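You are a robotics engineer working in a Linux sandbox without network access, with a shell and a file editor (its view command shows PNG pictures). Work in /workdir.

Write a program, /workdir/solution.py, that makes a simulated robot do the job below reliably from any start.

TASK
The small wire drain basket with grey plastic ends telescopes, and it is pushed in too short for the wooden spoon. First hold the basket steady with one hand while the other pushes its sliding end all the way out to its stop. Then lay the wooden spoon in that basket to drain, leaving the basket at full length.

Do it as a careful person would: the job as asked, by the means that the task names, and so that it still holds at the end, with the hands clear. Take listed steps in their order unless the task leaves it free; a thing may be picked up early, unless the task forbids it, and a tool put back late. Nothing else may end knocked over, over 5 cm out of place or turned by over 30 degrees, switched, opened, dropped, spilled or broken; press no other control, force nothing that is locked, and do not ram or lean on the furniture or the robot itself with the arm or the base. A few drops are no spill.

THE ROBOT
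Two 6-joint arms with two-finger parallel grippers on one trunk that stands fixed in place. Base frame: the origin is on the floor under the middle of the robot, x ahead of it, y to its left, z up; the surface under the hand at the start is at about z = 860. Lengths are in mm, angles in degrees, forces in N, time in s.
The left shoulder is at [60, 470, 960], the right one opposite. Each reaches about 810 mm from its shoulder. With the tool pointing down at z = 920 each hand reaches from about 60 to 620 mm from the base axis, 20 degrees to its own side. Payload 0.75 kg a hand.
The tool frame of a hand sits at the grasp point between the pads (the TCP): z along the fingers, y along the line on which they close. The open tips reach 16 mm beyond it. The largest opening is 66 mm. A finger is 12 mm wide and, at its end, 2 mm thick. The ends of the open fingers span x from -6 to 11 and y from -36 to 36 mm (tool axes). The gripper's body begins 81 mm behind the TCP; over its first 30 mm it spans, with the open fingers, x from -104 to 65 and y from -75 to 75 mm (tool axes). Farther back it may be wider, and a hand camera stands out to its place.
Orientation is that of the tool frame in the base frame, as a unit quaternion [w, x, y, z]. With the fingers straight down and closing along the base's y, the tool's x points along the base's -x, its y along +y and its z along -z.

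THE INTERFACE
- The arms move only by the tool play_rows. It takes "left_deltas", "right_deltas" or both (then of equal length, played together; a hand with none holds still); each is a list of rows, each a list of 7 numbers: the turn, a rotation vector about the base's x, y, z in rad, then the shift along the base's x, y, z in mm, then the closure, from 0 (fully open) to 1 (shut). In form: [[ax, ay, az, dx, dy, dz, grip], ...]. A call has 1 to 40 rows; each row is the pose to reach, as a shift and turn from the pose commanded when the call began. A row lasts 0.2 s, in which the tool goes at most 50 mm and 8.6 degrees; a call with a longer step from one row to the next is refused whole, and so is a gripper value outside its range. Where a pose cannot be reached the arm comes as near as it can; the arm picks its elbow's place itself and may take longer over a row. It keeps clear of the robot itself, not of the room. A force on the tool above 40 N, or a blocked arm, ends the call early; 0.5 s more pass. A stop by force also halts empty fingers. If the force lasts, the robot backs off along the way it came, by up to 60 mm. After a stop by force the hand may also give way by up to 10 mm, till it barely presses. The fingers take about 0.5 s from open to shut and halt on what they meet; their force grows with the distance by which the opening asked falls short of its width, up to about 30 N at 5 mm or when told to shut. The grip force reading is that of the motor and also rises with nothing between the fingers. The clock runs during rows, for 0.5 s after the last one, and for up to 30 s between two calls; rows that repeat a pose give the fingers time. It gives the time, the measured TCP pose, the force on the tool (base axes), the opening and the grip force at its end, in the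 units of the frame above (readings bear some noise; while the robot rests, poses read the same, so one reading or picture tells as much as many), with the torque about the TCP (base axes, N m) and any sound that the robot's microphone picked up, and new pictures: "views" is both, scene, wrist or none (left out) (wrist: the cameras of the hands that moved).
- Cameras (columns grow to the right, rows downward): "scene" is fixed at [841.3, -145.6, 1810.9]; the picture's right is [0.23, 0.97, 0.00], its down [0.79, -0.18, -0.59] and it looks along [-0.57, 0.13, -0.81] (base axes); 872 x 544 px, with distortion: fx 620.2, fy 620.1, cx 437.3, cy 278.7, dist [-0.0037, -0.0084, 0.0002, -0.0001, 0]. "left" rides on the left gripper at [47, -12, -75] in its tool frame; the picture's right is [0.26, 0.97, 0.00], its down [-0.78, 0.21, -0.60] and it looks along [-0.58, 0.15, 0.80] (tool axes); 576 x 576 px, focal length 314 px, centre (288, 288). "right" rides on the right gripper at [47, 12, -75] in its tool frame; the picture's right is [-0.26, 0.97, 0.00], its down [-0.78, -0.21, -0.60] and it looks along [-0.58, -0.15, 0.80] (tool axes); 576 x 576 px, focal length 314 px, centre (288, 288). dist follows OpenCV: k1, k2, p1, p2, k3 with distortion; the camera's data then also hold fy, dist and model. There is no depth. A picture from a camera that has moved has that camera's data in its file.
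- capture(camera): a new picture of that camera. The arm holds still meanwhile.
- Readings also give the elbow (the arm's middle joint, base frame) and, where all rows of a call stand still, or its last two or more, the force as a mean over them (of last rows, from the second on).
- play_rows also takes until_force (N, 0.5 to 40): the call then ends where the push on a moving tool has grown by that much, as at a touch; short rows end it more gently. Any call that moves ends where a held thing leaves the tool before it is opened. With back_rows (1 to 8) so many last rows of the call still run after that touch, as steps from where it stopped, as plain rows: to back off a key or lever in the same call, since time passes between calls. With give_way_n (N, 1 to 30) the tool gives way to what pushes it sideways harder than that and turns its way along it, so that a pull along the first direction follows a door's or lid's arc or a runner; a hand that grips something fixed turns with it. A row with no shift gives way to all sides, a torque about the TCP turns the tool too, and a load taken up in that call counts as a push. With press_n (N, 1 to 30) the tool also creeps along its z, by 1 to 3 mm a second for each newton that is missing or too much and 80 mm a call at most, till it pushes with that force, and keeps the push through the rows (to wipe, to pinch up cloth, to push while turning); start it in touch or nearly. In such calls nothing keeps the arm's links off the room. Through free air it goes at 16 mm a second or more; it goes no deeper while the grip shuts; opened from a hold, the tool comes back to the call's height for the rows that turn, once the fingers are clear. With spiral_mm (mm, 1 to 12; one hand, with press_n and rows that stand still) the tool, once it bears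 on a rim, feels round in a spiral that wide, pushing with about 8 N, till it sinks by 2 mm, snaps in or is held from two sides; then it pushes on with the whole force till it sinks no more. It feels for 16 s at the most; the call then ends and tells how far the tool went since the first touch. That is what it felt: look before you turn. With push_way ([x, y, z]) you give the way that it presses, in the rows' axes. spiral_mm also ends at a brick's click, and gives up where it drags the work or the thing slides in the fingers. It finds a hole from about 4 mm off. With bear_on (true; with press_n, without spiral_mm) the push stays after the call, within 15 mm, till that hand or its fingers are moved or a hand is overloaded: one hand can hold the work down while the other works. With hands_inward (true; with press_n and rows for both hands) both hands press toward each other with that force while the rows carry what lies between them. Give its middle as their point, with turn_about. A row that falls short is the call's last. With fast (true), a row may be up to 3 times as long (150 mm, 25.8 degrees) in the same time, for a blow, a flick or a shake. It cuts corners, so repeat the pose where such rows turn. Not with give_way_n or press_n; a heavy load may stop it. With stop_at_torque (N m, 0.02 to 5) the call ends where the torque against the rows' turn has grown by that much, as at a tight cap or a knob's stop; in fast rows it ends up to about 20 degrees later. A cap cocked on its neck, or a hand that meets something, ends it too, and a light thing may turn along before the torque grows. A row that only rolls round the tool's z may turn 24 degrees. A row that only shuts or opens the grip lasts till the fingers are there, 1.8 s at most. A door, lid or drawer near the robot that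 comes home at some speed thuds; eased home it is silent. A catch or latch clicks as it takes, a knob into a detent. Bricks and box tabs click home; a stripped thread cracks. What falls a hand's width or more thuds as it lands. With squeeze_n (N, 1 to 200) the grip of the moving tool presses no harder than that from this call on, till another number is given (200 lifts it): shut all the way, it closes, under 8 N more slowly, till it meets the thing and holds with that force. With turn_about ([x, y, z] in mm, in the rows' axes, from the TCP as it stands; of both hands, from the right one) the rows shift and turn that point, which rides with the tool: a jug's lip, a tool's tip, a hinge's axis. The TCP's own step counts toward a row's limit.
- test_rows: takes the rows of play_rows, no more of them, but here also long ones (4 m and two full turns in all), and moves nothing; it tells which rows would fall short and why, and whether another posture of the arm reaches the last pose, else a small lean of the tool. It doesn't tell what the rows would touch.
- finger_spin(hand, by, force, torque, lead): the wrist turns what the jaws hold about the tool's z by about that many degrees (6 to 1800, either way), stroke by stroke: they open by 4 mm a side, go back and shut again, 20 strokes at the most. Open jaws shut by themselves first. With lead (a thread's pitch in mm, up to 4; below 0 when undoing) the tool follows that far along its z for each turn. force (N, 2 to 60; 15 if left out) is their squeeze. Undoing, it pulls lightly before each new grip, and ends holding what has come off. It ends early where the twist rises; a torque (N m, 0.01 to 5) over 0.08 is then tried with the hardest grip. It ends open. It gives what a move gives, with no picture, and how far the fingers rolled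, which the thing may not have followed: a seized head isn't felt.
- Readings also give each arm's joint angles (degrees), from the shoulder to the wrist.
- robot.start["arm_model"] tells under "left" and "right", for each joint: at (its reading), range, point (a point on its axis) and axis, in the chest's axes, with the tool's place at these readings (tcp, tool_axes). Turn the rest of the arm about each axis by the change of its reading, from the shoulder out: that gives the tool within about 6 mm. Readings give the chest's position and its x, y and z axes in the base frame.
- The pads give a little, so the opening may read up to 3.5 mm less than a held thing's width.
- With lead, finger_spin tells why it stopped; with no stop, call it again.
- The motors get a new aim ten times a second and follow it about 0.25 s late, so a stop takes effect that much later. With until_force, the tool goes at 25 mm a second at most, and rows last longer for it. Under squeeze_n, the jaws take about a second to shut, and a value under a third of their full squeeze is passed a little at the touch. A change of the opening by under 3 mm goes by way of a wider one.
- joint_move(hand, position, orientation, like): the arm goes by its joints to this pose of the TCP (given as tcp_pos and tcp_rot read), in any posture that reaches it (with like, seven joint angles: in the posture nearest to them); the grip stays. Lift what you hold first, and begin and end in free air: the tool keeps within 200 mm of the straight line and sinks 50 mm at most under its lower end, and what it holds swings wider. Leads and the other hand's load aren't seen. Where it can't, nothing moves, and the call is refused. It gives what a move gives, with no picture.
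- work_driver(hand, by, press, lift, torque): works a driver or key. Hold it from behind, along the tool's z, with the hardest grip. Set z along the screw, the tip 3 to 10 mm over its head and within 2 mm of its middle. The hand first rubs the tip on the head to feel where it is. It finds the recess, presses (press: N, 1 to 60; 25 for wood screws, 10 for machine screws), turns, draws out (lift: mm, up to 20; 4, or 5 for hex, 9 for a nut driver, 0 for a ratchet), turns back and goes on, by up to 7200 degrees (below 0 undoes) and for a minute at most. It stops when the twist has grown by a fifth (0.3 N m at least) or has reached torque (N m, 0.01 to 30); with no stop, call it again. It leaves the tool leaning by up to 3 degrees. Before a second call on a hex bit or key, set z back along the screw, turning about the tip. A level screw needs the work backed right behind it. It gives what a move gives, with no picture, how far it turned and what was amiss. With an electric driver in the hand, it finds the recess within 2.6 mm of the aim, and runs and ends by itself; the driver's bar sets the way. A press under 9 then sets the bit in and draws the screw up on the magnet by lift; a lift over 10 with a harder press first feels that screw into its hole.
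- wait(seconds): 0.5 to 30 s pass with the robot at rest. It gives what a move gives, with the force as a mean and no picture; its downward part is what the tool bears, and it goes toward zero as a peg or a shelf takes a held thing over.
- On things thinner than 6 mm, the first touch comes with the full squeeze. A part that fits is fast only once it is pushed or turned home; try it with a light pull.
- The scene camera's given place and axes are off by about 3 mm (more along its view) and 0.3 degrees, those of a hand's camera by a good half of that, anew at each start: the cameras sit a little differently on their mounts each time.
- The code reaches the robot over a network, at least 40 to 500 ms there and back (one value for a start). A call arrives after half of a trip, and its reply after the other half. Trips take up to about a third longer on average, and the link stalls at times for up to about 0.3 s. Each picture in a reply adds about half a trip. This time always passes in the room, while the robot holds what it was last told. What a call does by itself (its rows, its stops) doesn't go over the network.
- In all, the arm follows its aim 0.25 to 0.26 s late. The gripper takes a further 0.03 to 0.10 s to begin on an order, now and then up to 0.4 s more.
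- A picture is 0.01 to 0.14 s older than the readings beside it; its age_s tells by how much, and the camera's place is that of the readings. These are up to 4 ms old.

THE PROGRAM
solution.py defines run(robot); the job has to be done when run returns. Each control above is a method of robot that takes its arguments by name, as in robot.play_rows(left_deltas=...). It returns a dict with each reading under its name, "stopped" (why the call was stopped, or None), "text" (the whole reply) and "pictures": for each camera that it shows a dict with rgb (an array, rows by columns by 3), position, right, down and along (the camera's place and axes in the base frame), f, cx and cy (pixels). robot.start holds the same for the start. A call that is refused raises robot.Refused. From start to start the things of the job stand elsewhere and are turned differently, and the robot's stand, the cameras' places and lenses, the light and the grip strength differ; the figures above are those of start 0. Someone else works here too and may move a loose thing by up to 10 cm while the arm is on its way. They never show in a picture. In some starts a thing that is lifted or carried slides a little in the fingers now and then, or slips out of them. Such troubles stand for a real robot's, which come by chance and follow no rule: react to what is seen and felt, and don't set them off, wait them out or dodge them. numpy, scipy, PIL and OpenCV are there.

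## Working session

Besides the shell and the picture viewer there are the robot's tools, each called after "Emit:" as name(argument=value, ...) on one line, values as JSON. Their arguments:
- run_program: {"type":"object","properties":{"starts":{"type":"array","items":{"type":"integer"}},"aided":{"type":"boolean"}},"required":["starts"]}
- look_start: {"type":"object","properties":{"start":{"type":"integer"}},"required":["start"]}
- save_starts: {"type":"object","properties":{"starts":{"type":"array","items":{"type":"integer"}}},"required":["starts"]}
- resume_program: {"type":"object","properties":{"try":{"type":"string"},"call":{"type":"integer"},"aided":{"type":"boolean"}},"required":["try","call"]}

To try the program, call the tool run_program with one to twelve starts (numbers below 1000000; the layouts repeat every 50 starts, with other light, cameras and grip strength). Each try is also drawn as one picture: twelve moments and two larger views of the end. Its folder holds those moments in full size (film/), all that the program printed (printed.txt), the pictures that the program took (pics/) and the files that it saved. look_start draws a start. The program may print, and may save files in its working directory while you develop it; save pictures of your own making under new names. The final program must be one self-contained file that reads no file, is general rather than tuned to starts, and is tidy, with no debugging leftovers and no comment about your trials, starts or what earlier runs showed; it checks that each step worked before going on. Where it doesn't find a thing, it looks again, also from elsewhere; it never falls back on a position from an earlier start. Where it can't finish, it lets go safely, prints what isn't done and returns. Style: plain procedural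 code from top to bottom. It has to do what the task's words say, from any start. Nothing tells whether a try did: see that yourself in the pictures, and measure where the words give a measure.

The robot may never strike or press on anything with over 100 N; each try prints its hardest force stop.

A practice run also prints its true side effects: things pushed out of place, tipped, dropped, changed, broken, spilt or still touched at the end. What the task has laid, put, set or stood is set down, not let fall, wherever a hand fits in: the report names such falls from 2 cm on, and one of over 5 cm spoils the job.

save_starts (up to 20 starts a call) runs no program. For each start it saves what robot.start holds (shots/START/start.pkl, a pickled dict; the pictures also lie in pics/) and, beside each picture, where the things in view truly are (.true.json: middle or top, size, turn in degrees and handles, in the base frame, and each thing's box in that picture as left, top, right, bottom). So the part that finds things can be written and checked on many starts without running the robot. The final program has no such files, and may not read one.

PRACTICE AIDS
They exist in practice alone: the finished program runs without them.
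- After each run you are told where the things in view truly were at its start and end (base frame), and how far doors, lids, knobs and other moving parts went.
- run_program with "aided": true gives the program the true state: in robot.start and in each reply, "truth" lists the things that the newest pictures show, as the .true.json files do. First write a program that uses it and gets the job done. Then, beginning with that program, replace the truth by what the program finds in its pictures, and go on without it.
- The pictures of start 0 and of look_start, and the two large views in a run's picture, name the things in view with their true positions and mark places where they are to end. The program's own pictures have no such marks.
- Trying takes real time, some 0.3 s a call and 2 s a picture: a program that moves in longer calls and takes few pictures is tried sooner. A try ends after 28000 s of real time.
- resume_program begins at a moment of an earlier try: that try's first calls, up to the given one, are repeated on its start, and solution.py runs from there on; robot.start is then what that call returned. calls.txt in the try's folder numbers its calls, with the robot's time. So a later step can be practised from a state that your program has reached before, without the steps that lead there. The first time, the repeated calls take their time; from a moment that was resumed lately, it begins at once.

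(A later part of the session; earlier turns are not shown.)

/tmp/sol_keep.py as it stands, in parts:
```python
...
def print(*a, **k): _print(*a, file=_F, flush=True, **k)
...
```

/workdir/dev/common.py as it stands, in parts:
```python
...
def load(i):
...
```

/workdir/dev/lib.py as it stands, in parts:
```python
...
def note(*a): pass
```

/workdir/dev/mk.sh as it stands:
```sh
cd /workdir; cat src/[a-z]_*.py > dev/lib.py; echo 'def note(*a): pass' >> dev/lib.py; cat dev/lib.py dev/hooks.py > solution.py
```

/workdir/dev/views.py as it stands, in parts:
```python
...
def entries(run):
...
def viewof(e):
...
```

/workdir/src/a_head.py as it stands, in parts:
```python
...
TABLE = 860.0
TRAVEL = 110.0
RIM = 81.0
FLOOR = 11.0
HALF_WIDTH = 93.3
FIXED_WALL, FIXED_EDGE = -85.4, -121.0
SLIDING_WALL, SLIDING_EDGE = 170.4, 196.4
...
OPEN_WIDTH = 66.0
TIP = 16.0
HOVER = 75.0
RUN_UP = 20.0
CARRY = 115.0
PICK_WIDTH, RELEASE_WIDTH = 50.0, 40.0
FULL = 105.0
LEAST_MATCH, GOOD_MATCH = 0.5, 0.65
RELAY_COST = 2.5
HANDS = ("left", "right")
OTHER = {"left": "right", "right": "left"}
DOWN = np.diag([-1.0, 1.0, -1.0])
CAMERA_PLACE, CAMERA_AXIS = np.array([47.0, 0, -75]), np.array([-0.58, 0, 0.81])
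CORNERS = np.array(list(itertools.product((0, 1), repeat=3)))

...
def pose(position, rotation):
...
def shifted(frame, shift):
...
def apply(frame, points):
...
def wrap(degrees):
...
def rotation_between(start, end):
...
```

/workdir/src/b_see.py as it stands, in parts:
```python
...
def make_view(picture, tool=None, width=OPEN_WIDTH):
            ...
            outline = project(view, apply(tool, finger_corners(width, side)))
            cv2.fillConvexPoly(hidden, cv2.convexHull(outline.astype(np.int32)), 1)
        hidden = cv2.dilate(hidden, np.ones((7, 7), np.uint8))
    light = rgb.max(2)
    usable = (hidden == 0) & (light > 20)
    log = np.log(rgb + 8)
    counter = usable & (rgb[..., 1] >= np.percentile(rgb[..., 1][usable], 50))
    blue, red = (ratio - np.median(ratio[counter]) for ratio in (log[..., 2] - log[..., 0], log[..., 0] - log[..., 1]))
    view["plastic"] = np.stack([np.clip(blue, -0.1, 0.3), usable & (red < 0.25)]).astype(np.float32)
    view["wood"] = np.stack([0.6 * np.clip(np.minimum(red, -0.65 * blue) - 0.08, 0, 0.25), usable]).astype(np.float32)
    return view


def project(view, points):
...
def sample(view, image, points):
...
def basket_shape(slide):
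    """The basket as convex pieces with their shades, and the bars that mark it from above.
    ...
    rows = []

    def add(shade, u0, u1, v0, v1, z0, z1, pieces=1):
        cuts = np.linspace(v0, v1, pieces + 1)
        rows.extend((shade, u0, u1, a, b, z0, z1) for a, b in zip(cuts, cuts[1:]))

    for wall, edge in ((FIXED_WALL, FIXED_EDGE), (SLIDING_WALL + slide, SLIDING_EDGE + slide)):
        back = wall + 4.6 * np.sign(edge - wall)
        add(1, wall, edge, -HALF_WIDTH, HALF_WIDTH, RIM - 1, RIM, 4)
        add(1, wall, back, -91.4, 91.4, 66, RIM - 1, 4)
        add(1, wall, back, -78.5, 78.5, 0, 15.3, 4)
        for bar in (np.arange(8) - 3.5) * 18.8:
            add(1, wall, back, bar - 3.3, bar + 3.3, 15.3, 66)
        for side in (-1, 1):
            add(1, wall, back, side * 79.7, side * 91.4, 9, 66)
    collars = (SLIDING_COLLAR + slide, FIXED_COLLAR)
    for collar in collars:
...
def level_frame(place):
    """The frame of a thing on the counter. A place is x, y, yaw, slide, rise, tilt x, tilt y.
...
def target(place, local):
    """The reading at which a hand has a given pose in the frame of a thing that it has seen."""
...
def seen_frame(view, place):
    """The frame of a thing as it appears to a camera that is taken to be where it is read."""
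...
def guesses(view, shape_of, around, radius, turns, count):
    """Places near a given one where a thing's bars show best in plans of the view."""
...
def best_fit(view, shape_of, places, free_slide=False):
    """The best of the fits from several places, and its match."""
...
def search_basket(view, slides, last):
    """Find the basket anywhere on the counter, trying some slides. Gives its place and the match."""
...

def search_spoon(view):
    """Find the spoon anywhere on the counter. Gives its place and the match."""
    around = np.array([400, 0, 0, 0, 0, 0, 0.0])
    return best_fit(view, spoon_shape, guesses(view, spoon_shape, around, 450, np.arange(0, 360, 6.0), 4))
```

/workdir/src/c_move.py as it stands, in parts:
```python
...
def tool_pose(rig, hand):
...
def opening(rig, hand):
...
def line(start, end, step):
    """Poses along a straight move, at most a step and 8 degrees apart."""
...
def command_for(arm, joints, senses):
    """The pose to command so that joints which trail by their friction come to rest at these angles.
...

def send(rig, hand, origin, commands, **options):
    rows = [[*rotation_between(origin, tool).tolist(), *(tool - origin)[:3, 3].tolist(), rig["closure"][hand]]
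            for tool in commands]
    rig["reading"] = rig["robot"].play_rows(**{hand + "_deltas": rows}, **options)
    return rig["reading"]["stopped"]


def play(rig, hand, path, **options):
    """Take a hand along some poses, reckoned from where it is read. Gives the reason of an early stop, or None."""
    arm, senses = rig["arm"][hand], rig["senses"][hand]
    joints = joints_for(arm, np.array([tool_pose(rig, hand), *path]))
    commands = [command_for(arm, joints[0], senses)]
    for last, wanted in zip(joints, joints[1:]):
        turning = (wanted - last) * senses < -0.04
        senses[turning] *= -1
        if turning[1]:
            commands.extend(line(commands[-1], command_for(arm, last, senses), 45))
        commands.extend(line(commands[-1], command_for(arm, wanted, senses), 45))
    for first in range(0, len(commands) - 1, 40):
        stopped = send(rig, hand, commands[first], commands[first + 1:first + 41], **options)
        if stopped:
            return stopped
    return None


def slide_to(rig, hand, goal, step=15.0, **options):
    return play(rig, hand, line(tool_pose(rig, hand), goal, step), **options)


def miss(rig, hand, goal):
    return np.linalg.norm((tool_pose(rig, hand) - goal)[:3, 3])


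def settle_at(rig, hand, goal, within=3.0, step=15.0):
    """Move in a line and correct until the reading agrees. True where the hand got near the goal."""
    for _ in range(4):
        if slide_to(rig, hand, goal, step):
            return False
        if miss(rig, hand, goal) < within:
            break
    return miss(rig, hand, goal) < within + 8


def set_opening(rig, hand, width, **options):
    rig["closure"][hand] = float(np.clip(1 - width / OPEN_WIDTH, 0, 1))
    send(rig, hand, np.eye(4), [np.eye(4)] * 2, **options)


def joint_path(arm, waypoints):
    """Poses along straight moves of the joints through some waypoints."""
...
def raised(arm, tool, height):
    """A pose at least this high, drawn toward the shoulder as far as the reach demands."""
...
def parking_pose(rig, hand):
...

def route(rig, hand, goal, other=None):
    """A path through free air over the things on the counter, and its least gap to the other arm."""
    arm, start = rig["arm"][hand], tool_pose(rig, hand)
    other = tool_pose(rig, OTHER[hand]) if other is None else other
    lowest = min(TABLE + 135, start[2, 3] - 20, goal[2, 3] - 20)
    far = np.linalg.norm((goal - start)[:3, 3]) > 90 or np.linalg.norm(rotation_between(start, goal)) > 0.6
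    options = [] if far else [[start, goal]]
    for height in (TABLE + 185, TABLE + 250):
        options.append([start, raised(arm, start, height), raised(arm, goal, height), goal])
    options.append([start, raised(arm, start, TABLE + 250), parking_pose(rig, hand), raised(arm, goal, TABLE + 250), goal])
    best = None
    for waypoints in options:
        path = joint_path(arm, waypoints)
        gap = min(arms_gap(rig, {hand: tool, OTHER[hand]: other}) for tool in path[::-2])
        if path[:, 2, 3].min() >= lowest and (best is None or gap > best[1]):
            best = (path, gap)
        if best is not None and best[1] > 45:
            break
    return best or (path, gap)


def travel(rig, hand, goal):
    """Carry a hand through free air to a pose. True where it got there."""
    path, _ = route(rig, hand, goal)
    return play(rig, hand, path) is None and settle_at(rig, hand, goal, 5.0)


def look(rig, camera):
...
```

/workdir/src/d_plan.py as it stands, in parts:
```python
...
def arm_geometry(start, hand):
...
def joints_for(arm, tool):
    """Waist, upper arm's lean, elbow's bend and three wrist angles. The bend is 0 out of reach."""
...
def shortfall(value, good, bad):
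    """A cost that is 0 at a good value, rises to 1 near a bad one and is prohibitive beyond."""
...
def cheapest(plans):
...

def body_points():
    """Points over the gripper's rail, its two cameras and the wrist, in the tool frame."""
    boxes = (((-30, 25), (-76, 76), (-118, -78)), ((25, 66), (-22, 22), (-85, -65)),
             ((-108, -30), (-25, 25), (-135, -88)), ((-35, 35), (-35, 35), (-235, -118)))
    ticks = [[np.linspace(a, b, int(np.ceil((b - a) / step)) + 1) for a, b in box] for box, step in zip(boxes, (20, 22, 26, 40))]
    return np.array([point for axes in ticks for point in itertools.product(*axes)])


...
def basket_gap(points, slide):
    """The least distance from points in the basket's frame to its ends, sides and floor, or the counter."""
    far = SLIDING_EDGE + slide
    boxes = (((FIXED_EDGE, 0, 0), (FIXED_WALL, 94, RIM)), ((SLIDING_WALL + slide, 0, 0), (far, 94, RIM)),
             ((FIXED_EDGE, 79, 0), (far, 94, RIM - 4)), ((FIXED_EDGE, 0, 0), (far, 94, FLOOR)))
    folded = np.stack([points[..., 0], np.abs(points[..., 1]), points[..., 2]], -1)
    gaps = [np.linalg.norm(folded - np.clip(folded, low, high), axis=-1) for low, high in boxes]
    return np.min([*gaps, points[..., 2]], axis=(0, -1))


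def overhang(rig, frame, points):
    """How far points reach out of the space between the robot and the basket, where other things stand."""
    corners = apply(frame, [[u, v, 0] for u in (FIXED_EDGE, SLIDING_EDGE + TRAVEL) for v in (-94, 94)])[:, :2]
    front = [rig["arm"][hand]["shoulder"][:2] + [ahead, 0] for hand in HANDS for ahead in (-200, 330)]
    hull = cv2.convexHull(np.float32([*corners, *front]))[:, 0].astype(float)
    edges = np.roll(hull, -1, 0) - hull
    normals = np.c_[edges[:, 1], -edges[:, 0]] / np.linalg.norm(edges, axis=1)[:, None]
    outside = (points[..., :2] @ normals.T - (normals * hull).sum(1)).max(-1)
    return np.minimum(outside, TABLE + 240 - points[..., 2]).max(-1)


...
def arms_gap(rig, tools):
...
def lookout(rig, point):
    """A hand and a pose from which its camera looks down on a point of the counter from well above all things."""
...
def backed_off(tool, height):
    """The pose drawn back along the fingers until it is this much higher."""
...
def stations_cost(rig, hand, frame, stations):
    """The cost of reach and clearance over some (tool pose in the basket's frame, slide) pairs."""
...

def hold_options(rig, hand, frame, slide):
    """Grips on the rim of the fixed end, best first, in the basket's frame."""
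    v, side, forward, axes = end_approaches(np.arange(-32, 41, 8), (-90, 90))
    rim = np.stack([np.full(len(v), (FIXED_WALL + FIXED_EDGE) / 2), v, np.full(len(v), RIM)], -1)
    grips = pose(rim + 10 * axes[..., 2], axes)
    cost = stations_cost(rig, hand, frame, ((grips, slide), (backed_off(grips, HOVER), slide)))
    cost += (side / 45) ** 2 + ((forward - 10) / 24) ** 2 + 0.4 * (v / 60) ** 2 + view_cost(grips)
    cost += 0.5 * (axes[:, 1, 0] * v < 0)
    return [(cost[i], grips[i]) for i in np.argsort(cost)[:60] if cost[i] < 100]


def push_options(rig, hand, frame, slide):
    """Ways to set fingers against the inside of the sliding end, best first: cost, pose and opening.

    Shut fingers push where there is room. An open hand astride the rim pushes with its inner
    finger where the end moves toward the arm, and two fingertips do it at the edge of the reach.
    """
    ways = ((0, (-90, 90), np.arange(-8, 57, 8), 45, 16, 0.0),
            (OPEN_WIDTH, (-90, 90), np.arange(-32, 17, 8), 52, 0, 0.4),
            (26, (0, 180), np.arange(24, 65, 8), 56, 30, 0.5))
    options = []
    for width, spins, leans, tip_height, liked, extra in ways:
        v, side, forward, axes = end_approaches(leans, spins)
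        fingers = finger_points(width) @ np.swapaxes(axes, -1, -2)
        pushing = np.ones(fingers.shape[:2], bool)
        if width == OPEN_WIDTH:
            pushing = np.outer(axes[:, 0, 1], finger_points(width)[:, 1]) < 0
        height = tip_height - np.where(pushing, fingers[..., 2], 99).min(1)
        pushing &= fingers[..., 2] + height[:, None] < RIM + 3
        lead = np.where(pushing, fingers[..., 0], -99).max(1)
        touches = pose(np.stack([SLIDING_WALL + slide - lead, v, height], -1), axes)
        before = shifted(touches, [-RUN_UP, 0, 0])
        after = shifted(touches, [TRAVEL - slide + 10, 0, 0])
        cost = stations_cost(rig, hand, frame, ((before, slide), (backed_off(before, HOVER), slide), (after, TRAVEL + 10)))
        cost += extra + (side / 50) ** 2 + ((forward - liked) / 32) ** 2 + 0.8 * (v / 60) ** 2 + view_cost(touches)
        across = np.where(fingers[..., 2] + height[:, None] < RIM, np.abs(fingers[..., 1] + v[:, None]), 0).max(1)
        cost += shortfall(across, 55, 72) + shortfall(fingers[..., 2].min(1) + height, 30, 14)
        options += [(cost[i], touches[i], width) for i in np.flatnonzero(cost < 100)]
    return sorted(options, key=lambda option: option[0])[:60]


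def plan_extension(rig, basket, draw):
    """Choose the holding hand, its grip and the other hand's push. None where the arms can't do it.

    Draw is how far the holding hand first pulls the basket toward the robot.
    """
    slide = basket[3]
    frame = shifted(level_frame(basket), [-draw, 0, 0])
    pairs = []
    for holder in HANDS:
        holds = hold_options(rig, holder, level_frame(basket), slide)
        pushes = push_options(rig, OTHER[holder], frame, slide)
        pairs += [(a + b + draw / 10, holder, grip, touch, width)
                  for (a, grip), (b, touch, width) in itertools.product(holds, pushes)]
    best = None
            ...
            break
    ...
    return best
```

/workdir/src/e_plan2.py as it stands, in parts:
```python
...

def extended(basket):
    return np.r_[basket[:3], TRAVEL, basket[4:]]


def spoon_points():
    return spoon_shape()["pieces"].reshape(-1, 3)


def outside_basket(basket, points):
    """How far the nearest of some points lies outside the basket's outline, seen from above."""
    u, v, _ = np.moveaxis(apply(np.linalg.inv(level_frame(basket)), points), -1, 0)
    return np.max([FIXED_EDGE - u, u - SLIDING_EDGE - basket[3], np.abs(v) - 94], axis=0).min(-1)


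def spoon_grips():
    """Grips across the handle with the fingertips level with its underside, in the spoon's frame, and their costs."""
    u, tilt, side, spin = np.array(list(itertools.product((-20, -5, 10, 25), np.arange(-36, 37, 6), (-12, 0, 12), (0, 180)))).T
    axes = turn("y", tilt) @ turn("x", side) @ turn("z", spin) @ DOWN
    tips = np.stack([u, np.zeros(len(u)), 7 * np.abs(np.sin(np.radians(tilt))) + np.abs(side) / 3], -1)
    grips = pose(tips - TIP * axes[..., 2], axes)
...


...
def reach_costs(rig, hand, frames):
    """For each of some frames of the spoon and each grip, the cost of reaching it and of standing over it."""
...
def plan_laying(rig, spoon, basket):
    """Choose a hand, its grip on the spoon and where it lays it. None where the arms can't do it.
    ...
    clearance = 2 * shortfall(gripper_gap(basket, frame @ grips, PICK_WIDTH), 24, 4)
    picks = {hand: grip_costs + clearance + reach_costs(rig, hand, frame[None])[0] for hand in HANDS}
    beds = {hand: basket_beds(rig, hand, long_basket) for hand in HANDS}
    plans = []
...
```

View /workdir/dev/m0.png

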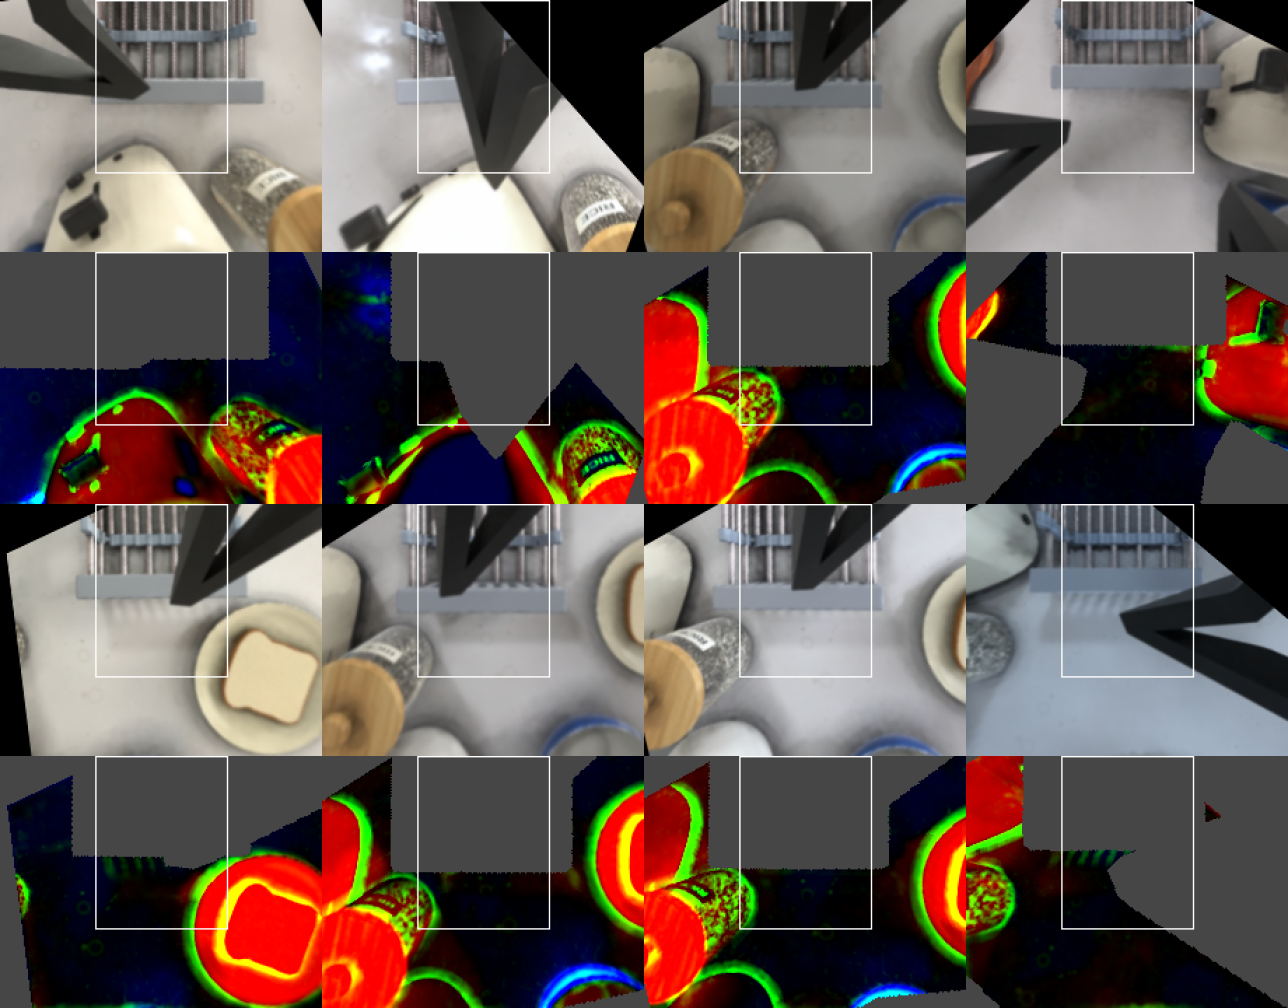

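```bash
cd /workdir; python3 - <<'E'
# ---- pictures
s=open('src/b_see.py').read()
s=s.replace('''    view["plastic"] = np.stack(''','''    view["usable"], view["light"], view["blue"] = usable.astype(np.float32), log[..., 1].copy(), blue
    view["plastic"] = np.stack(''')
s=s.replace('''def search_spoon(view):''','''def things_beyond(view, basket):
    """Points, in the basket's frame, at which a view from above shows something other than counter round its sliding end.

    Things have a dark line along their foot, and most are yellower than the counter.
    """
    frame = seen_frame(view, basket)
    outline = project(view, apply(frame, basket_shape(basket[3])["pieces"].reshape(-1, 3)))
    usable = cv2.fillConvexPoly(view["usable"].copy(), cv2.convexHull(outline.astype(np.int32)), 0)
    u, v = np.meshgrid(np.arange(0, 380, 2.0), np.arange(-250, 250, 2.0))
    cells = np.stack([u, v, np.zeros_like(u)], -1)
    usable, light, blue = (sample(view, image, apply(frame, cells))
                           for image in (cv2.erode(usable, np.ones((5, 5))), view["light"], view["blue"]))
    usable = usable > 0.99
    beside = usable & (u < SLIDING_EDGE + basket[3] + 70) & (np.abs(v) < 150)
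    if beside.sum() < 300:
        return np.zeros((0, 3))
    dark = cv2.morphologyEx(light, cv2.MORPH_BLACKHAT, cv2.getStructuringElement(cv2.MORPH_ELLIPSE, (11, 11))) > 0.17
    yellow = cv2.GaussianBlur(blue, (0, 0), 1.5) < np.median(blue[beside]) - 0.13
    _, labels, sizes, _ = cv2.connectedComponentsWithStats((usable & (dark | yellow)).astype(np.uint8))
    return cells[::2, ::2][((labels > 0) & (sizes[labels, cv2.CC_STAT_AREA] > 60))[::2, ::2]]


def search_spoon(view):''')
open('src/b_see.py','w').write(s)

# ---- moving
s=open('src/c_move.py').read()
a=s.index('def send(');b=s.index('def slide_to(')
s=s[:a]+'''def send(rig, hand, origin, commands, **options):
    """Play some poses as rows from the pose last commanded. Gives the reason of an early stop, or None."""
    rows = [[*rotation_between(origin, tool).tolist(), *(tool - origin)[:3, 3].tolist(), rig["closure"][hand]]
            for tool in commands]
    try:
        rig["reading"] = rig["robot"].play_rows(**{hand + "_deltas": rows}, **options)
    except rig["robot"].Refused as refusal:
        return str(refusal)
    if rig["reading"]["stopped"]:
        rig["senses"][hand][:] = SAGGING
    return rig["reading"]["stopped"]


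def play(rig, hand, path):
    """Take a hand along some poses, reckoned from where it is read. Gives the reason of an early stop, or None."""
    arm, senses = rig["arm"][hand], rig["senses"][hand]
    joints = joints_for(arm, np.array([tool_pose(rig, hand), *path]))
    commands = [command_for(arm, joints[0], senses)]
    for last, wanted in zip(joints, joints[1:]):
        turning = (np.abs(wanted - last) > 0.04) & (np.sign(wanted - last) != senses)
        senses[turning] = np.sign(wanted - last)[turning]
        if turning[1]:
            commands.extend(line(commands[-1], command_for(arm, last, senses), 45))
        commands.extend(line(commands[-1], command_for(arm, wanted, senses), 45))
    for first in range(0, len(commands) - 1, 40):
        stopped = send(rig, hand, commands[first], commands[first + 1:first + 41])
        if stopped:
            return stopped
    return None


'''+s[b:]
s=s.replace('''def slide_to(rig, hand, goal, step=15.0, **options):
    return play(rig, hand, line(tool_pose(rig, hand), goal, step), **options)''','''def slide_to(rig, hand, goal, step=15.0):
    return play(rig, hand, line(tool_pose(rig, hand), goal, step))''')
s=s.replace('''    """Move in a line and correct until the reading agrees. True where the hand got near the goal."""
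    for _ in range(4):
        if slide_to(rig, hand, goal, step):
            return False
        if miss(rig, hand, goal) < within:
            break
''','''    """Move in a line and correct until the reading agrees or a second stop comes. True where the hand got near the goal."""
    stops = 0
    for _ in range(4):
        stops += bool(slide_to(rig, hand, goal, step))
        if stops > 1 or miss(rig, hand, goal) < within:
            break
''')
s=s.replace('''    rig["closure"][hand] = float(np.clip(1 - width / OPEN_WIDTH, 0, 1))
    send(rig, hand, np.eye(4), [np.eye(4)] * 2, **options)
''','''    """Open or shut a hand where it stands, going on where a stop halts the fingers."""
    rig["closure"][hand] = float(np.clip(1 - width / OPEN_WIDTH, 0, 1))
    for _ in range(3):
        if not send(rig, hand, np.eye(4), [np.eye(4)] * 2, **options):
            break
''')
s=s.replace('''def route(rig, hand, goal, other=None):
    """A path through free air over the things on the counter, and its least gap to the other arm."""
    arm, start = rig["arm"][hand], tool_pose(rig, hand)
    other = tool_pose(rig, OTHER[hand]) if other is None else other
''','''def route(rig, hand, goal):
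    """A path through free air over the things on the counter that keeps clear of the other arm."""
    arm, start, other = rig["arm"][hand], tool_pose(rig, hand), tool_pose(rig, OTHER[hand])
''')
s=s.replace('''    return best or (path, gap)
''','''    return path if best is None else best[0]
''')
s=s.replace('''    path, _ = route(rig, hand, goal)
    return play(rig, hand, path) is None and settle_at(rig, hand, goal, 5.0)
''','''    for _ in range(2):
        if not play(rig, hand, route(rig, hand, goal)):
            return settle_at(rig, hand, goal, 5.0)
    return False
''')
open('src/c_move.py','w').write(s)

h=open('src/a_head.py').read()
h=h.replace('CORNERS =','SAGGING = (0, 1, 1, 0, 0, 0)\nCORNERS =')
h=h.replace('RELAY_COST = 2.5\n','RELAY_COST = 2.5\nLEEWAY = 38.0\nCLEAR_FRONT = 300.0\n')
open('src/a_head.py','w').write(h)

# ---- planning the extension
s=open('src/d_plan.py').read()
s=s.replace('94, RIM','HALF_WIDTH, RIM').replace('94, FLOOR','HALF_WIDTH, FLOOR').replace('(-94, 94)','(-HALF_WIDTH, HALF_WIDTH)')
s=s.replace('''def body_points():''','''def shunned(rig, hand, tools):
    """The cost of tool poses that resemble those of attempts which failed."""
    cost = np.zeros(tools.shape[:-2])
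    for tool in rig["failed"][hand]:
        near = np.linalg.norm((tools - tool)[..., :3, 3], axis=-1) < 60
        cost += 1.5 * (near & ((tools * tool)[..., :3, :3].sum((-1, -2)) > 2.9))
    return cost


def body_points():''')
s=s.replace('''def overhang(rig''','''def outside_basket(basket, points):
    """How far the nearest of some points lies outside the basket's outline, seen from above."""
    u, v, _ = np.moveaxis(apply(np.linalg.inv(level_frame(basket)), points), -1, 0)
    return np.max([FIXED_EDGE - u, u - SLIDING_EDGE - basket[3], np.abs(v) - HALF_WIDTH], axis=0).min(-1, initial=1000)


def extended(basket):
    return np.r_[basket[:3], TRAVEL, basket[4:]]


def overhang(rig''')
s=s.replace('''def hold_options(rig, hand, frame, slide):
    """Grips on the rim of the fixed end, best first, in the basket's frame."""
''','''def hold_options(rig, hand, frame, spot_frame, slide):
    """Grips on the rim of the fixed end, best first, in the basket's frame. They must also serve at the spot's frame."""
''')
s=s.replace('''    cost = stations_cost(rig, hand, frame, ((grips, slide), (backed_off(grips, HOVER), slide)))
''','''    stations = ((grips, slide), (backed_off(grips, HOVER), slide))
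    cost = np.maximum(stations_cost(rig, hand, frame, stations), stations_cost(rig, hand, spot_frame, stations))
''')
s=s.replace('''    cost += 0.5 * (axes[:, 1, 0] * v < 0)
''','''    cost += 0.5 * (axes[:, 1, 0] * v < 0) + shunned(rig, hand, frame @ grips)
''')
s=s.replace('''        cost += shortfall(across, 55, 72) + shortfall(fingers[..., 2].min(1) + height, 30, 14)
''','''        cost += shortfall(across, 55, 72) + shortfall(fingers[..., 2].min(1) + height, 30, 14) + shunned(rig, hand, frame @ touches)
''')
a=s.index('def plan_extension(')
s=s[:a]+'''def plan_hands(rig, basket, spot):
    """Choose the holding hand, its grip and the other hand's push for a basket that is first set at a spot."""
    slide, frame = basket[3], level_frame(spot)
    pairs = []
    for holder in HANDS:
        pushes = push_options(rig, OTHER[holder], frame, slide)
        holds = hold_options(rig, holder, level_frame(basket), frame, slide) if pushes else []
        pairs += [(a + b, holder, grip, touch, width) for (a, grip), (b, touch, width) in itertools.product(holds, pushes)]
    best = {"cost": 100}
    for cost, holder, grip, touch, width in sorted(pairs, key=lambda pair: pair[0])[:400]:
        if cost >= best["cost"]:
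            break
        before = shifted(touch, [-RUN_UP, 0, 0])
        stations = (before, backed_off(before, HOVER), shifted(touch, [TRAVEL - slide, 0, 0]))
        gap = min(arms_gap(rig, {holder: frame @ grip, OTHER[holder]: frame @ tool}) for tool in stations)
        cost += 2 * shortfall(gap, 70, 25)
        if cost < best["cost"]:
            best = {"cost": cost, "holder": holder, "grip": grip, "touch": touch, "width": width, "spot": spot}
    return best


def basket_spots(basket, home):
    """Where the basket may stand to be extended, each with the cost of getting it there.

    That is where it is, or a little aside, nearer or turned from its home, the place where it was first seen.
    """
    spots = [(0.0, basket)]
    middle = [[(FIXED_WALL + SLIDING_WALL) / 2, 0, 0]]
    for x, y, yaw in itertools.product((0, -12, -24, -36), range(-36, 37, 12), range(-21, 22, 7)):
        spot = np.r_[home[:3] + [x, y, yaw], basket[3:]]
        shift = apply(level_frame(spot), middle) - apply(level_frame(home), middle)
        if max(np.hypot(x, y), np.linalg.norm(shift)) <= LEEWAY:
            spots.append((1 + np.linalg.norm((spot - basket)[:2]) / 30 + abs(wrap(spot[2] - basket[2])) / 14, spot))
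    return spots


def plan_extension(rig, basket, home, obstacles):
    """Choose a spot where the full length has room and is in reach, and the work of both hands there, or None."""
    ranked = []
    for cost, spot in basket_spots(basket, home):
        cost += min(max(1 - outside_basket(extended(spot), obstacles) / 10, 0) ** 2, 60)
        end = apply(level_frame(spot), [[SLIDING_WALL + TRAVEL, 0, 0]])[0]
        reach = min(np.linalg.norm(end - arm["shoulder"]) for arm in rig["arm"].values())
        ranked.append((cost + (max(reach - 600, 0) / 55) ** 2, cost, spot))
    best = None
    for count, (rough, cost, spot) in enumerate(sorted(ranked, key=lambda entry: entry[0])[:40]):
        if best is not None and (count > 7 or rough + 1 > best["cost"]):
            break
        plan = plan_hands(rig, basket, spot)
        best = cheapest([best, {**plan, "cost": plan["cost"] + cost}])
    return best
'''
open('src/d_plan.py','w').write(s)

s=open('src/e_plan2.py').read()
a=s.index('def extended(');b=s.index('def spoon_points');s=s[:a]+s[b:]
a=s.index('def outside_basket(');b=s.index('def spoon_grips');s=s[:a]+s[b:]
s=s.replace('''    picks = {hand: grip_costs + clearance + reach_costs(rig, hand, frame[None])[0] for hand in HANDS}
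''','''    picks = {hand: grip_costs + clearance + reach_costs(rig, hand, frame[None])[0] + shunned(rig, hand, frame @ grips)
             for hand in HANDS}
''')
open('src/e_plan2.py','w').write(s)
E
cat > src/f_job.py <<'E'

# ---------------------------------------------------------------- looking and approaching

def withdraw(rig, hand):
    """Draw a hand back along its fingers, open it and park it."""
    for _ in range(4):
        tool = tool_pose(rig, hand)
        if tool[2, 3] < TABLE + 120:
            slide_to(rig, hand, backed_off(tool, TABLE + 135 - tool[2, 3]), 12)
    if rig["closure"][hand] > 0:
        set_opening(rig, hand, OPEN_WIDTH)
    for _ in range(2):
        if miss(rig, hand, parking_pose(rig, hand)) > 25:
            travel(rig, hand, parking_pose(rig, hand))


def views_of_counter(rig, points):
    """The scene camera's view and then, if more are asked for, a hand camera's from over each of some points."""
    yield look(rig, "scene")
    for point in points:
        plan = lookout(rig, point)
        if plan is not None:
            travel(rig, plan["hand"], plan["tool"])
            view = look(rig, plan["hand"])
            withdraw(rig, plan["hand"])
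            yield view


def find_basket(rig, last):
    """The basket's place and slide, or None. The last place only tells which end is which."""
    for view in views_of_counter(rig, ([450, 150], [450, -100], [300, 50])):
        for slides in ([0.0] if last is None else [last[3]], [0.0, 55.0, TRAVEL]):
            place, match = search_basket(view, slides, last)
            note('find_basket', place, match)
            if match > LEAST_MATCH:
                return np.r_[place[:4], 0, 0, 0]
    return None


def find_spoon(rig, basket):
    """The spoon's place, on the counter or in the basket, or None."""
    middle = apply(level_frame(basket), [[(FIXED_WALL + SLIDING_WALL + basket[3]) / 2, 0, 0]])[0]
    for view in views_of_counter(rig, (middle, [300, -150], [300, 150])):
        place, match = search_spoon(view)
        note('find_spoon', place, match)
        if match > LEAST_MATCH:
            inside = outside_basket(basket, level_frame(place)[None, :3, 3]) < -15
            return np.r_[place[:3], 0, FLOOR * inside, 0, 0]
    return None


def locate(rig, hand, shape_of, place):
    """A hand camera's view, and where it shows a thing that is expected at a place, or None."""
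    view = look(rig, hand)
    found, match = best_fit(view, shape_of, [place])
    note('locate', hand, shape_of.__name__, found, match)
    if match < GOOD_MATCH or np.linalg.norm((found - place)[:2]) > 20:
        found, match = best_fit(view, shape_of, [place, *guesses(view, shape_of, place, 130, np.arange(-40, 41, 5.0), 4)])
        note('  again', found, match)
    return view, found if match > LEAST_MATCH else None


def survey(rig, basket):
    """Look down on the counter beyond the sliding end, past open and past shut fingers. Gives points of things there."""
    plan = lookout(rig, apply(level_frame(basket), [[SLIDING_EDGE + TRAVEL / 2, 0, 0]])[0])
    hand, points = plan["hand"], np.zeros((0, 3))
    travel(rig, hand, plan["tool"])
    for width in (OPEN_WIDTH, 0):
        set_opening(rig, hand, width)
        view, seen = locate(rig, hand, basket_shape, basket)
        if seen is not None:
            points = np.r_[points, apply(level_frame(basket), things_beyond(view, seen))]
    withdraw(rig, hand)
    return points[points[:, 0] > CLEAR_FRONT]


def approach(rig, hand, shape_of, place, stations, follow=False):
    """Take a hand to some poses in a thing's frame, looking for the thing at each and centring on it.

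    Gives the thing's place as this hand sees it. Gives None where it is lost, or where it has
    been moved, unless the hand is to follow it.
    """
    planned, stations = place, list(stations)
    for _ in range(len(stations) + 3):
        if not travel(rig, hand, target(place, stations[0])):
            return None
        _, place = locate(rig, hand, shape_of, place)
        if place is None:
            return None
        if not follow and (abs(wrap(place[2] - planned[2])) > 15 or np.linalg.norm((place - planned)[:2]) > 45):
            return None
        error = miss(rig, hand, target(place, stations[0]))
        if len(stations) == 1 and error < 22:
            return place if error < 7 or settle_at(rig, hand, target(place, stations[0]), 5.0) else None
        if len(stations) > 1 and error < 30:
            stations.pop(0)
    return None


def touch_down(rig, hand, goal):
    """Lower a hand in small steps over a pose until it is held up by what lies below, then ease its push."""
    settle_at(rig, hand, shifted(goal, [0, 0, 16]), step=8)
    stalls = 0
    for _ in range(14):
        height = tool_pose(rig, hand)[2, 3] - goal[2, 3]
        stopped = slide_to(rig, hand, shifted(goal, [0, 0, height - 4]), 3)
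        note('  touch', (tool_pose(rig, hand) - goal)[:3, 3], rig["reading"][hand + "_force"])
        stalls = stalls + 1 if tool_pose(rig, hand)[2, 3] - goal[2, 3] > height - 1.8 else 0
        if stopped and height < 20:
            return True
        if stalls > (height > 8):
            send(rig, hand, np.eye(4), [shifted(np.eye(4), [0, 0, 2 + 4 * stalls])])
            return True
    return False


# ---------------------------------------------------------------- extending the basket

def take_hold(rig, plan, basket):
    """Grip the rim of the fixed end and slide the basket to its spot, if that is elsewhere. True where that worked."""
    hand, grip = plan["holder"], plan["grip"]
    place = approach(rig, hand, basket_shape, basket, [backed_off(grip, height) for height in (HOVER + 35, HOVER - 10, 38)])
    if place is None or not settle_at(rig, hand, target(place, grip), step=8):
        return False
    set_opening(rig, hand, 0, squeeze_n=25)
    note('held', opening(rig, hand))
    if not 18 < opening(rig, hand) < 54:
        return False
    if plan["spot"] is basket:
        return True
    move = level_frame(plan["spot"]) @ np.linalg.inv(level_frame(basket))
    shift = (move @ level_frame(basket) @ grip - level_frame(basket) @ grip)[:3, 3]
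    tool = tool_pose(rig, hand)
    return settle_at(rig, hand, pose(tool[:3, 3] + shift, move[:3, :3] @ tool[:3, :3]), step=4)


def push_out(rig, plan, place):
    """Push the sliding end from inside till the hands stop moving apart. True where they did so at the full length."""
    holder, hand = plan["holder"], OTHER[plan["holder"]]
    along, touch, held = level_frame(place)[:3, 0], target(place, plan["touch"]), tool_pose(rig, holder)
    way = TRAVEL - place[3]

    def advance(which, start):
        return (tool_pose(rig, which) - start)[:3, 3] @ along

    for share in (0.4, 1.0):
        slide_to(rig, hand, shifted(touch, share * (way - 10) * along), 6)
    stalls, at_stop = 0, False
    for _ in range(16):
        spread = advance(hand, touch) - advance(holder, held)
        stopped = slide_to(rig, hand, shifted(touch, (advance(hand, touch) + 6) * along), 3)
        gain = advance(hand, touch) - advance(holder, held) - spread
        note('  push', spread + gain - way, gain, advance(holder, held))
        if not stopped:
            stalls = stalls + 1 if gain < 2.5 else 0
        at_stop = stalls >= 2 and spread > way - 14
        if at_stop or stalls >= 3 or spread > way + 30:
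            break
    slide_to(rig, hand, shifted(tool_pose(rig, hand), [0, 0, 8] - 20 * along), 6)
    note('  backed', advance(holder, held))
    if advance(holder, held) > 4:
        settle_at(rig, holder, held, step=4)
    return at_stop


def extend_basket(rig, plan, basket):
    """Hold the basket with one hand while the other pushes its end out.

    Gives True where the stop was felt, False where the push ended short and None where it didn't begin.
    """
    note('extend', plan['holder'], plan['cost'], plan['width'], (plan['spot'] - basket)[:3])
    holder, hand, at_stop = plan["holder"], OTHER[plan["holder"]], None
    if take_hold(rig, plan, basket):
        before = shifted(plan["touch"], [-RUN_UP, 0, 0])
        place = approach(rig, hand, basket_shape, plan["spot"], [backed_off(before, height) for height in (HOVER + 35, HOVER - 10)])
        if place is not None:
            set_opening(rig, hand, plan["width"])
            if settle_at(rig, hand, target(place, before), step=8):
                at_stop = push_out(rig, plan, place)
        if not at_stop:
            rig["failed"][hand].append(level_frame(plan["spot"]) @ plan["touch"])
    else:
        rig["failed"][holder].append(level_frame(basket) @ plan["grip"])
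    withdraw(rig, hand)
    set_opening(rig, holder, OPEN_WIDTH)
    withdraw(rig, holder)
    return at_stop


# ---------------------------------------------------------------- moving the spoon

def holds_spoon(rig, hand):
    return 8 < opening(rig, hand) < 34


def grip_spoon(rig, plan, spoon):
    """Set the fingertips down on both sides of the handle and shut them. True where they have it."""
    hand, grip = plan["hand"], plan["grip"]
    set_opening(rig, hand, PICK_WIDTH, squeeze_n=200)
    place = approach(rig, hand, spoon_shape, spoon, [backed_off(grip, height) for height in (HOVER + 45, HOVER, 40)])
    if place is None or not touch_down(rig, hand, target(place, grip)):
        return False
    set_opening(rig, hand, 0)
    note('gripped', opening(rig, hand))
    return holds_spoon(rig, hand)


def carry(rig, hand, goal):
    """Lift the spoon over the basket's rim and carry it to a pose, turning it on the first half of the way."""
    arm, height = rig["arm"][hand], TABLE + CARRY + TIP + 25
    if tool_pose(rig, hand)[2, 3] < TABLE + 90:
        slide_to(rig, hand, shifted(tool_pose(rig, hand), [0, 0, HOVER + 10]), 10)
        note('lifted', opening(rig, hand))
    for _ in range(3):
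        if not holds_spoon(rig, hand):
            return False
        start = tool_pose(rig, hand)
        halfway = pose((start + goal)[:3, 3] / 2, goal[:3, :3])
        if not play(rig, hand, joint_path(arm, [start, *(raised(arm, tool, height) for tool in (start, halfway, goal)), goal])):
            return settle_at(rig, hand, goal, 5.0) and holds_spoon(rig, hand)
    return False


def lay_in_basket(rig, plan, basket):
    """Lower the held spoon until it rests on the basket's floor. True where it does."""
    hand, local = plan["hand"], plan["bed"] @ plan["grip"]
    stations = [shifted(local, [0, 0, height]) for height in (CARRY - FLOOR, 50)]
    if not carry(rig, hand, target(basket, stations[0])):
        return False
    place = approach(rig, hand, basket_shape, basket, stations, follow=True)
    return place is not None and holds_spoon(rig, hand) and touch_down(rig, hand, target(place, local))


def lay_on_counter(rig, hand, tool):
    return carry(rig, hand, shifted(tool, [0, 0, 60])) and touch_down(rig, hand, tool)


def move_spoon(rig, plan, spoon, basket):
    """Take the spoon to its bed or its spot. Where that fails, it is laid back where it was."""
    hand, laid = plan["hand"], False
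    note('move', hand, plan['cost'], 'bed' in plan, plan['grip'][:3, 3], plan['grip'][:3, 2], plan.get('bed', plan.get('spot'))[:3, 3])
    if grip_spoon(rig, plan, spoon):
        picked_at = tool_pose(rig, hand)
        laid = lay_in_basket(rig, plan, basket) if "bed" in plan else lay_on_counter(rig, hand, plan["spot"] @ plan["grip"])
        if not laid and holds_spoon(rig, hand):
            lay_on_counter(rig, hand, picked_at)
    if not laid:
        rig["failed"][hand].append(level_frame(spoon) @ plan["grip"])
    set_opening(rig, hand, RELEASE_WIDTH)
    note('released', laid)
    withdraw(rig, hand)


def lies_in(spoon, basket):
    u, v, _ = apply(np.linalg.inv(level_frame(basket)) @ level_frame(spoon), spoon_points()).T
    return u.min() > FIXED_WALL - 10 and u.max() < SLIDING_WALL + basket[3] + 10 and np.abs(v).max() < 90


# ---------------------------------------------------------------- the job

def do_job(rig):
    """Look, do the next step that is due, and look again. Gives what is left undone, or None."""
    basket = home = at_stop = None
    for hand in HANDS:
        withdraw(rig, hand)
    for _ in range(12):
        basket = find_basket(rig, basket)
        if basket is None:
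            return "the basket was not found."
        home = basket if home is None else home
        spoon = find_spoon(rig, basket)
        if not at_stop or basket[3] < FULL:
            lying = np.zeros((0, 3)) if spoon is None else apply(level_frame(spoon), spoon_points())
            in_the_way = basket[3] < FULL and outside_basket(extended(basket), lying) < 12 and not lies_in(spoon, basket)
            plan = plan_laying(rig, spoon, basket) if in_the_way else None
            if plan is not None:
                move_spoon(rig, plan, spoon, basket)
                continue
            obstacles = np.r_[survey(rig, basket), lying]
            if at_stop is not None:
                obstacles = np.r_[obstacles, apply(level_frame(basket), [[SLIDING_EDGE + basket[3], v, 0] for v in (-60, 0, 60)])]
            note('room', float(outside_basket(extended(basket), obstacles)))
            plan = plan_extension(rig, basket, home, obstacles)
            if plan is None:
                return "the basket is out of reach."
            note('room then', float(outside_basket(extended(plan['spot']), obstacles)))
            at_stop = extend_basket(rig, plan, basket)
            basket = extended(basket) if at_stop else basket
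        elif spoon is None:
            return "the spoon was not found."
        elif lies_in(spoon, basket):
            return None
        else:
            plan = plan_laying(rig, spoon, basket)
            if plan is None:
                return "the spoon is out of reach."
            move_spoon(rig, plan, spoon, basket)
    return "out of attempts."


def run(robot):
    rig = {"robot": robot, "reading": robot.start, "arm": {hand: arm_geometry(robot.start, hand) for hand in HANDS},
           "senses": {hand: np.ones(6) for hand in HANDS}, "closure": {hand: 0.0 for hand in HANDS},
           "failed": {hand: [] for hand in HANDS}}
    undone = do_job(rig)
    print("Done." if undone is None else "Not done: " + undone)
E
sh dev/mk.sh
cat > dev/t_ext.py <<'E'
import sys,time; sys.path.insert(0,'dev')
from views import *
for i in (19,24,27,4,32,8,29,38)[int(sys.argv[1])::2]:
    E=entries(f'runs/013_start{i}');e=E[-1];V=viewof(e);b=E[0]['place'];s,T=load(i)
    rig={'arm':{h:arm_geometry(s,h) for h in HANDS},'failed':{h:[] for h in HANDS}}
    P=apply(level_frame(b),things_beyond(V,e['place']));P=P[P[:,0]>300];t0=time.time()
    p=plan_extension(rig,b,b,P)
    print(i,len(P),'room',round(outside_basket(extended(b),P)),end=' ')
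    if p is None: print('NONE',time.time()-t0);continue
    print('->',round(outside_basket(extended(p['spot']),P)),(p['spot']-b)[:3].round(),'cost',round(p['cost'],1),p['holder'],p['width'],round(time.time()-t0,1))
E
export OMP_NUM_THREADS=1; (python3 dev/t_ext.py 0 & python3 dev/t_ext.py 1; wait)
```

```text
19 517 room -50 -> 0 [-24.  12.  21.] cost 11.6 right 26 1.1
27 2501 room -51 -> 8 [ 0.  0. 21.] cost 4.6 right 26 0.3
32 1976 room -47 -> 13 [  0.   0. -14.] cost 4.0 right 0 2.1
29 1957 room -19 -> 10 [-24. -24.  14.] cost 5.4 right 26 0.3
24 296 room -14 -> 17 [-36.   0.   0.] cost 7.7 right 0 2.7
4 158 room 9 -> 9 [0. 0. 0.] cost 0.9 left 66.0 0.4
8 2251 room -23 -> 13 [-24.  12.   7.] cost 7.4 right 26 1.9
38 199 room 57 -> 57 [0. 0. 0.] cost 1.7 right 0 0.4
```

Emit:
run_program(starts=[19,27,32,2], aided=true)

```text
start 19: the program ran to its end; ended at 302 s after 148 calls; force stops 0; side effects: none; picture: runs/014_start19/film.png
truly, at the start (base frame, mm): drain basket middle [411.0, 96.0, 900.0], turned -32.0 degrees; drain basket sliding end middle [495.0, 43.0, 894.0], slid to -0.0 (shut 0.0, open 110.0); wooden spoon middle [285.0, -213.0, 869.0], turned -44.0 degrees; drain basket top [447.0, 73.0, 871.0], turned -32.0 degrees; toaster browning dial middle [601.0, -160.0, 898.0], turned to 100.0 degrees (shut 0.0, open 250.0); toaster cancel button middle [605.0, -100.0, 898.0], slid to -0.0 (shut 0.0, open 2.0); toaster lever middle [711.0, -130.0, 986.0], slid to -0.0 (shut 0.0, open 76.0)
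truly, at the end (base frame, mm): drain basket middle [334.0, 76.0, 900.0], turned -25.0 degrees; drain basket sliding end middle [524.0, -11.0, 894.0], slid to 110.0 (shut 0.0, open 110.0); wooden spoon middle [421.0, 29.0, 877.0], turned -24.0 degrees; drain basket top [372.0, 58.0, 871.0], turned -25.0 degrees; small plate middle [547.0, -500.0, 876.0], turned -160.0 degrees; small plate middle [548.0, -500.0, 870.0], turned 180.0 degrees; bread plate middle [580.0, 365.0, 870.0], turned 180.0 degrees
truly, parts that move: drain basket sliding end slides from 0 (shut) to 110 (open) mm: -0 at the start, -0 to 110 on the way, 110 at the end; toaster browning dial turns from 0 (shut) to 250 (open) degrees: 100 at the start, 100 to 100 on the way, 100 at the end; toaster cancel button slides from 0 (shut) to 2 (open) mm: -0 at the start, -0 to -0 on the way, -0 at the end; toaster lever slides from 0 (shut) to 76 (open) mm: -0 at the start, -0 to -0 on the way, -0 at the end; tea drawer slides from 0 (shut) to 420 (open) mm: 0 at the start, 0 to 0 on the way, 0 at the end

start 27: the program ran to its end; ended at 258 s after 136 calls; force stops 0; side effects: none; picture: runs/014_start27/film.png
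truly, at the start (base frame, mm): drain basket middle [453.0, 118.0, 900.0], turned 8.0 degrees; drain basket sliding end middle [551.0, 133.0, 894.0], slid to -0.0 (shut 0.0, open 110.0); wooden spoon middle [297.0, -238.0, 869.0], turned -83.0 degrees; drain basket top [495.0, 125.0, 871.0], turned 8.0 degrees; toaster browning dial middle [602.0, -110.0, 898.0], turned to 100.0 degrees (shut 0.0, open 250.0); toaster cancel button middle [605.0, -50.0, 898.0], slid to -0.0 (shut 0.0, open 2.0); slice of bread middle [580.0, 416.0, 873.0]; bread plate middle [580.0, 415.0, 870.0], turned 180.0 degrees
truly, at the end (base frame, mm): drain basket middle [440.0, 105.0, 900.0], turned 27.0 degrees; drain basket sliding end middle [626.0, 200.0, 894.0], slid to 109.9 (shut 0.0, open 110.0); wooden spoon middle [517.0, 142.0, 877.0], turned 18.0 degrees; drain basket top [478.0, 124.0, 871.0], turned 27.0 degrees; small plate middle [547.0, -450.0, 876.0], turned -160.0 degrees; small plate middle [548.0, -450.0, 870.0], turned 180.0 degrees; slice of bread middle [580.0, 416.0, 873.0]; bread plate middle [580.0, 415.0, 870.0], turned 180.0 degrees
truly, parts that move: drain basket sliding end slides from 0 (shut) to 110 (open) mm: -0 at the start, -0 to 110 on the way, 109.9 at the end; toaster browning dial turns from 0 (shut) to 250 (open) degrees: 100 at the start, 100 to 100 on the way, 100 at the end; toaster cancel button slides from 0 (shut) to 2 (open) mm: -0 at the start, -0 to -0 on the way, -0 at the end; toaster lever slides from 0 (shut) to 76 (open) mm: -0 at the start, -0 to -0 on the way, -0 at the end; tea drawer slides from 0 (shut) to 420 (open) mm: 0 at the start, 0 to 0 on the way, 0 at the end

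start 32: the program ran to its end; ended at 168 s after 98 calls; force stops 0; side effects: none; picture: runs/014_start32/film.png
truly, at the start (base frame, mm): drain basket middle [396.0, 188.0, 900.0], turned 31.0 degrees; drain basket sliding end middle [481.0, 239.0, 894.0], slid to -0.0 (shut 0.0, open 110.0); wooden spoon middle [300.0, -107.0, 869.0], turned -87.0 degrees; drain basket top [432.0, 210.0, 871.0], turned 31.0 degrees; small plate middle [547.0, -400.0, 876.0], turned -160.0 degrees; small plate middle [548.0, -400.0, 870.0], turned 180.0 degrees; slice of bread middle [580.0, 466.0, 873.0]; bread plate middle [580.0, 465.0, 870.0], turned 180.0 degrees
truly, at the end (base frame, mm): drain basket middle [382.0, 194.0, 900.0], turned 19.0 degrees; drain basket sliding end middle [580.0, 263.0, 894.0], slid to 110.0 (shut 0.0, open 110.0); wooden spoon middle [479.0, 215.0, 876.0], turned 25.0 degrees; drain basket top [422.0, 208.0, 871.0], turned 19.0 degrees; small plate middle [547.0, -400.0, 876.0], turned -160.0 degrees; small plate middle [548.0, -400.0, 870.0], turned 180.0 degrees; slice of bread middle [578.0, 468.0, 873.0]; bread plate middle [578.0, 468.0, 870.0], turned 179.0 degrees; dishcloth middle [534.0, 631.0, 863.0]
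truly, parts that move: drain basket sliding end slides from 0 (shut) to 110 (open) mm: -0 at the start, -0.2 to 110 on the way, 110 at the end; toaster cancel button slides from 0 (shut) to 2 (open) mm: -0 at the start, -0 to -0 on the way, -0 at the end; toaster lever slides from 0 (shut) to 76 (open) mm: -0 at the start, -0 to -0 on the way, -0 at the end; toaster browning dial turns from 0 (shut) to 250 (open) degrees: 100 at the start, 100 to 100 on the way, 100 at the end

start 2: the program ran to its end; ended at 222 s after 104 calls; force stops 0; side effects: none; picture: runs/014_start2/film.png
truly, at the start (base frame, mm): drain basket middle [421.0, 67.0, 900.0], turned 2.0 degrees; drain basket sliding end middle [520.0, 70.0, 894.0], slid to -0.0 (shut 0.0, open 110.0); wooden spoon middle [295.0, -188.0, 869.0], turned -90.0 degrees; drain basket top [463.0, 68.0, 871.0], turned 2.0 degrees; toaster cancel button middle [605.0, -100.0, 898.0], slid to -0.0 (shut 0.0, open 2.0); toaster browning dial middle [601.0, -160.0, 898.0], turned to 100.0 degrees (shut 0.0, open 250.0); slice of bread middle [580.0, 366.0, 873.0]; bread plate middle [580.0, 365.0, 870.0], turned 180.0 degrees
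truly, at the end (base frame, mm): drain basket middle [406.0, 71.0, 900.0], turned 22.0 degrees; drain basket sliding end middle [600.0, 150.0, 894.0], slid to 110.0 (shut 0.0, open 110.0); wooden spoon middle [485.0, 115.0, 876.0], turned 20.0 degrees; drain basket top [445.0, 87.0, 871.0], turned 22.0 degrees; dishcloth middle [534.0, 530.0, 863.0]; small plate middle [547.0, -500.0, 876.0], turned -160.0 degrees; small plate middle [548.0, -500.0, 870.0], turned 180.0 degrees; slice of bread middle [580.0, 366.0, 873.0]; bread plate middle [580.0, 365.0, 870.0], turned 180.0 degrees
truly, parts that move: drain basket sliding end slides from 0 (shut) to 110 (open) mm: -0 at the start, -0 to 110 on the way, 110 at the end; toaster cancel button slides from 0 (shut) to 2 (open) mm: -0 at the start, -0 to -0 on the way, -0 at the end; toaster browning dial turns from 0 (shut) to 250 (open) degrees: 100 at the start, 100 to 100 on the way, 100 at the end; toaster lever slides from 0 (shut) to 76 (open) mm: -0 at the start, -0 to -0 on the way, -0 at the end; tea drawer slides from 0 (shut) to 420 (open) mm: 0 at the start, 0 to 0 on the way, 0 at the end
```

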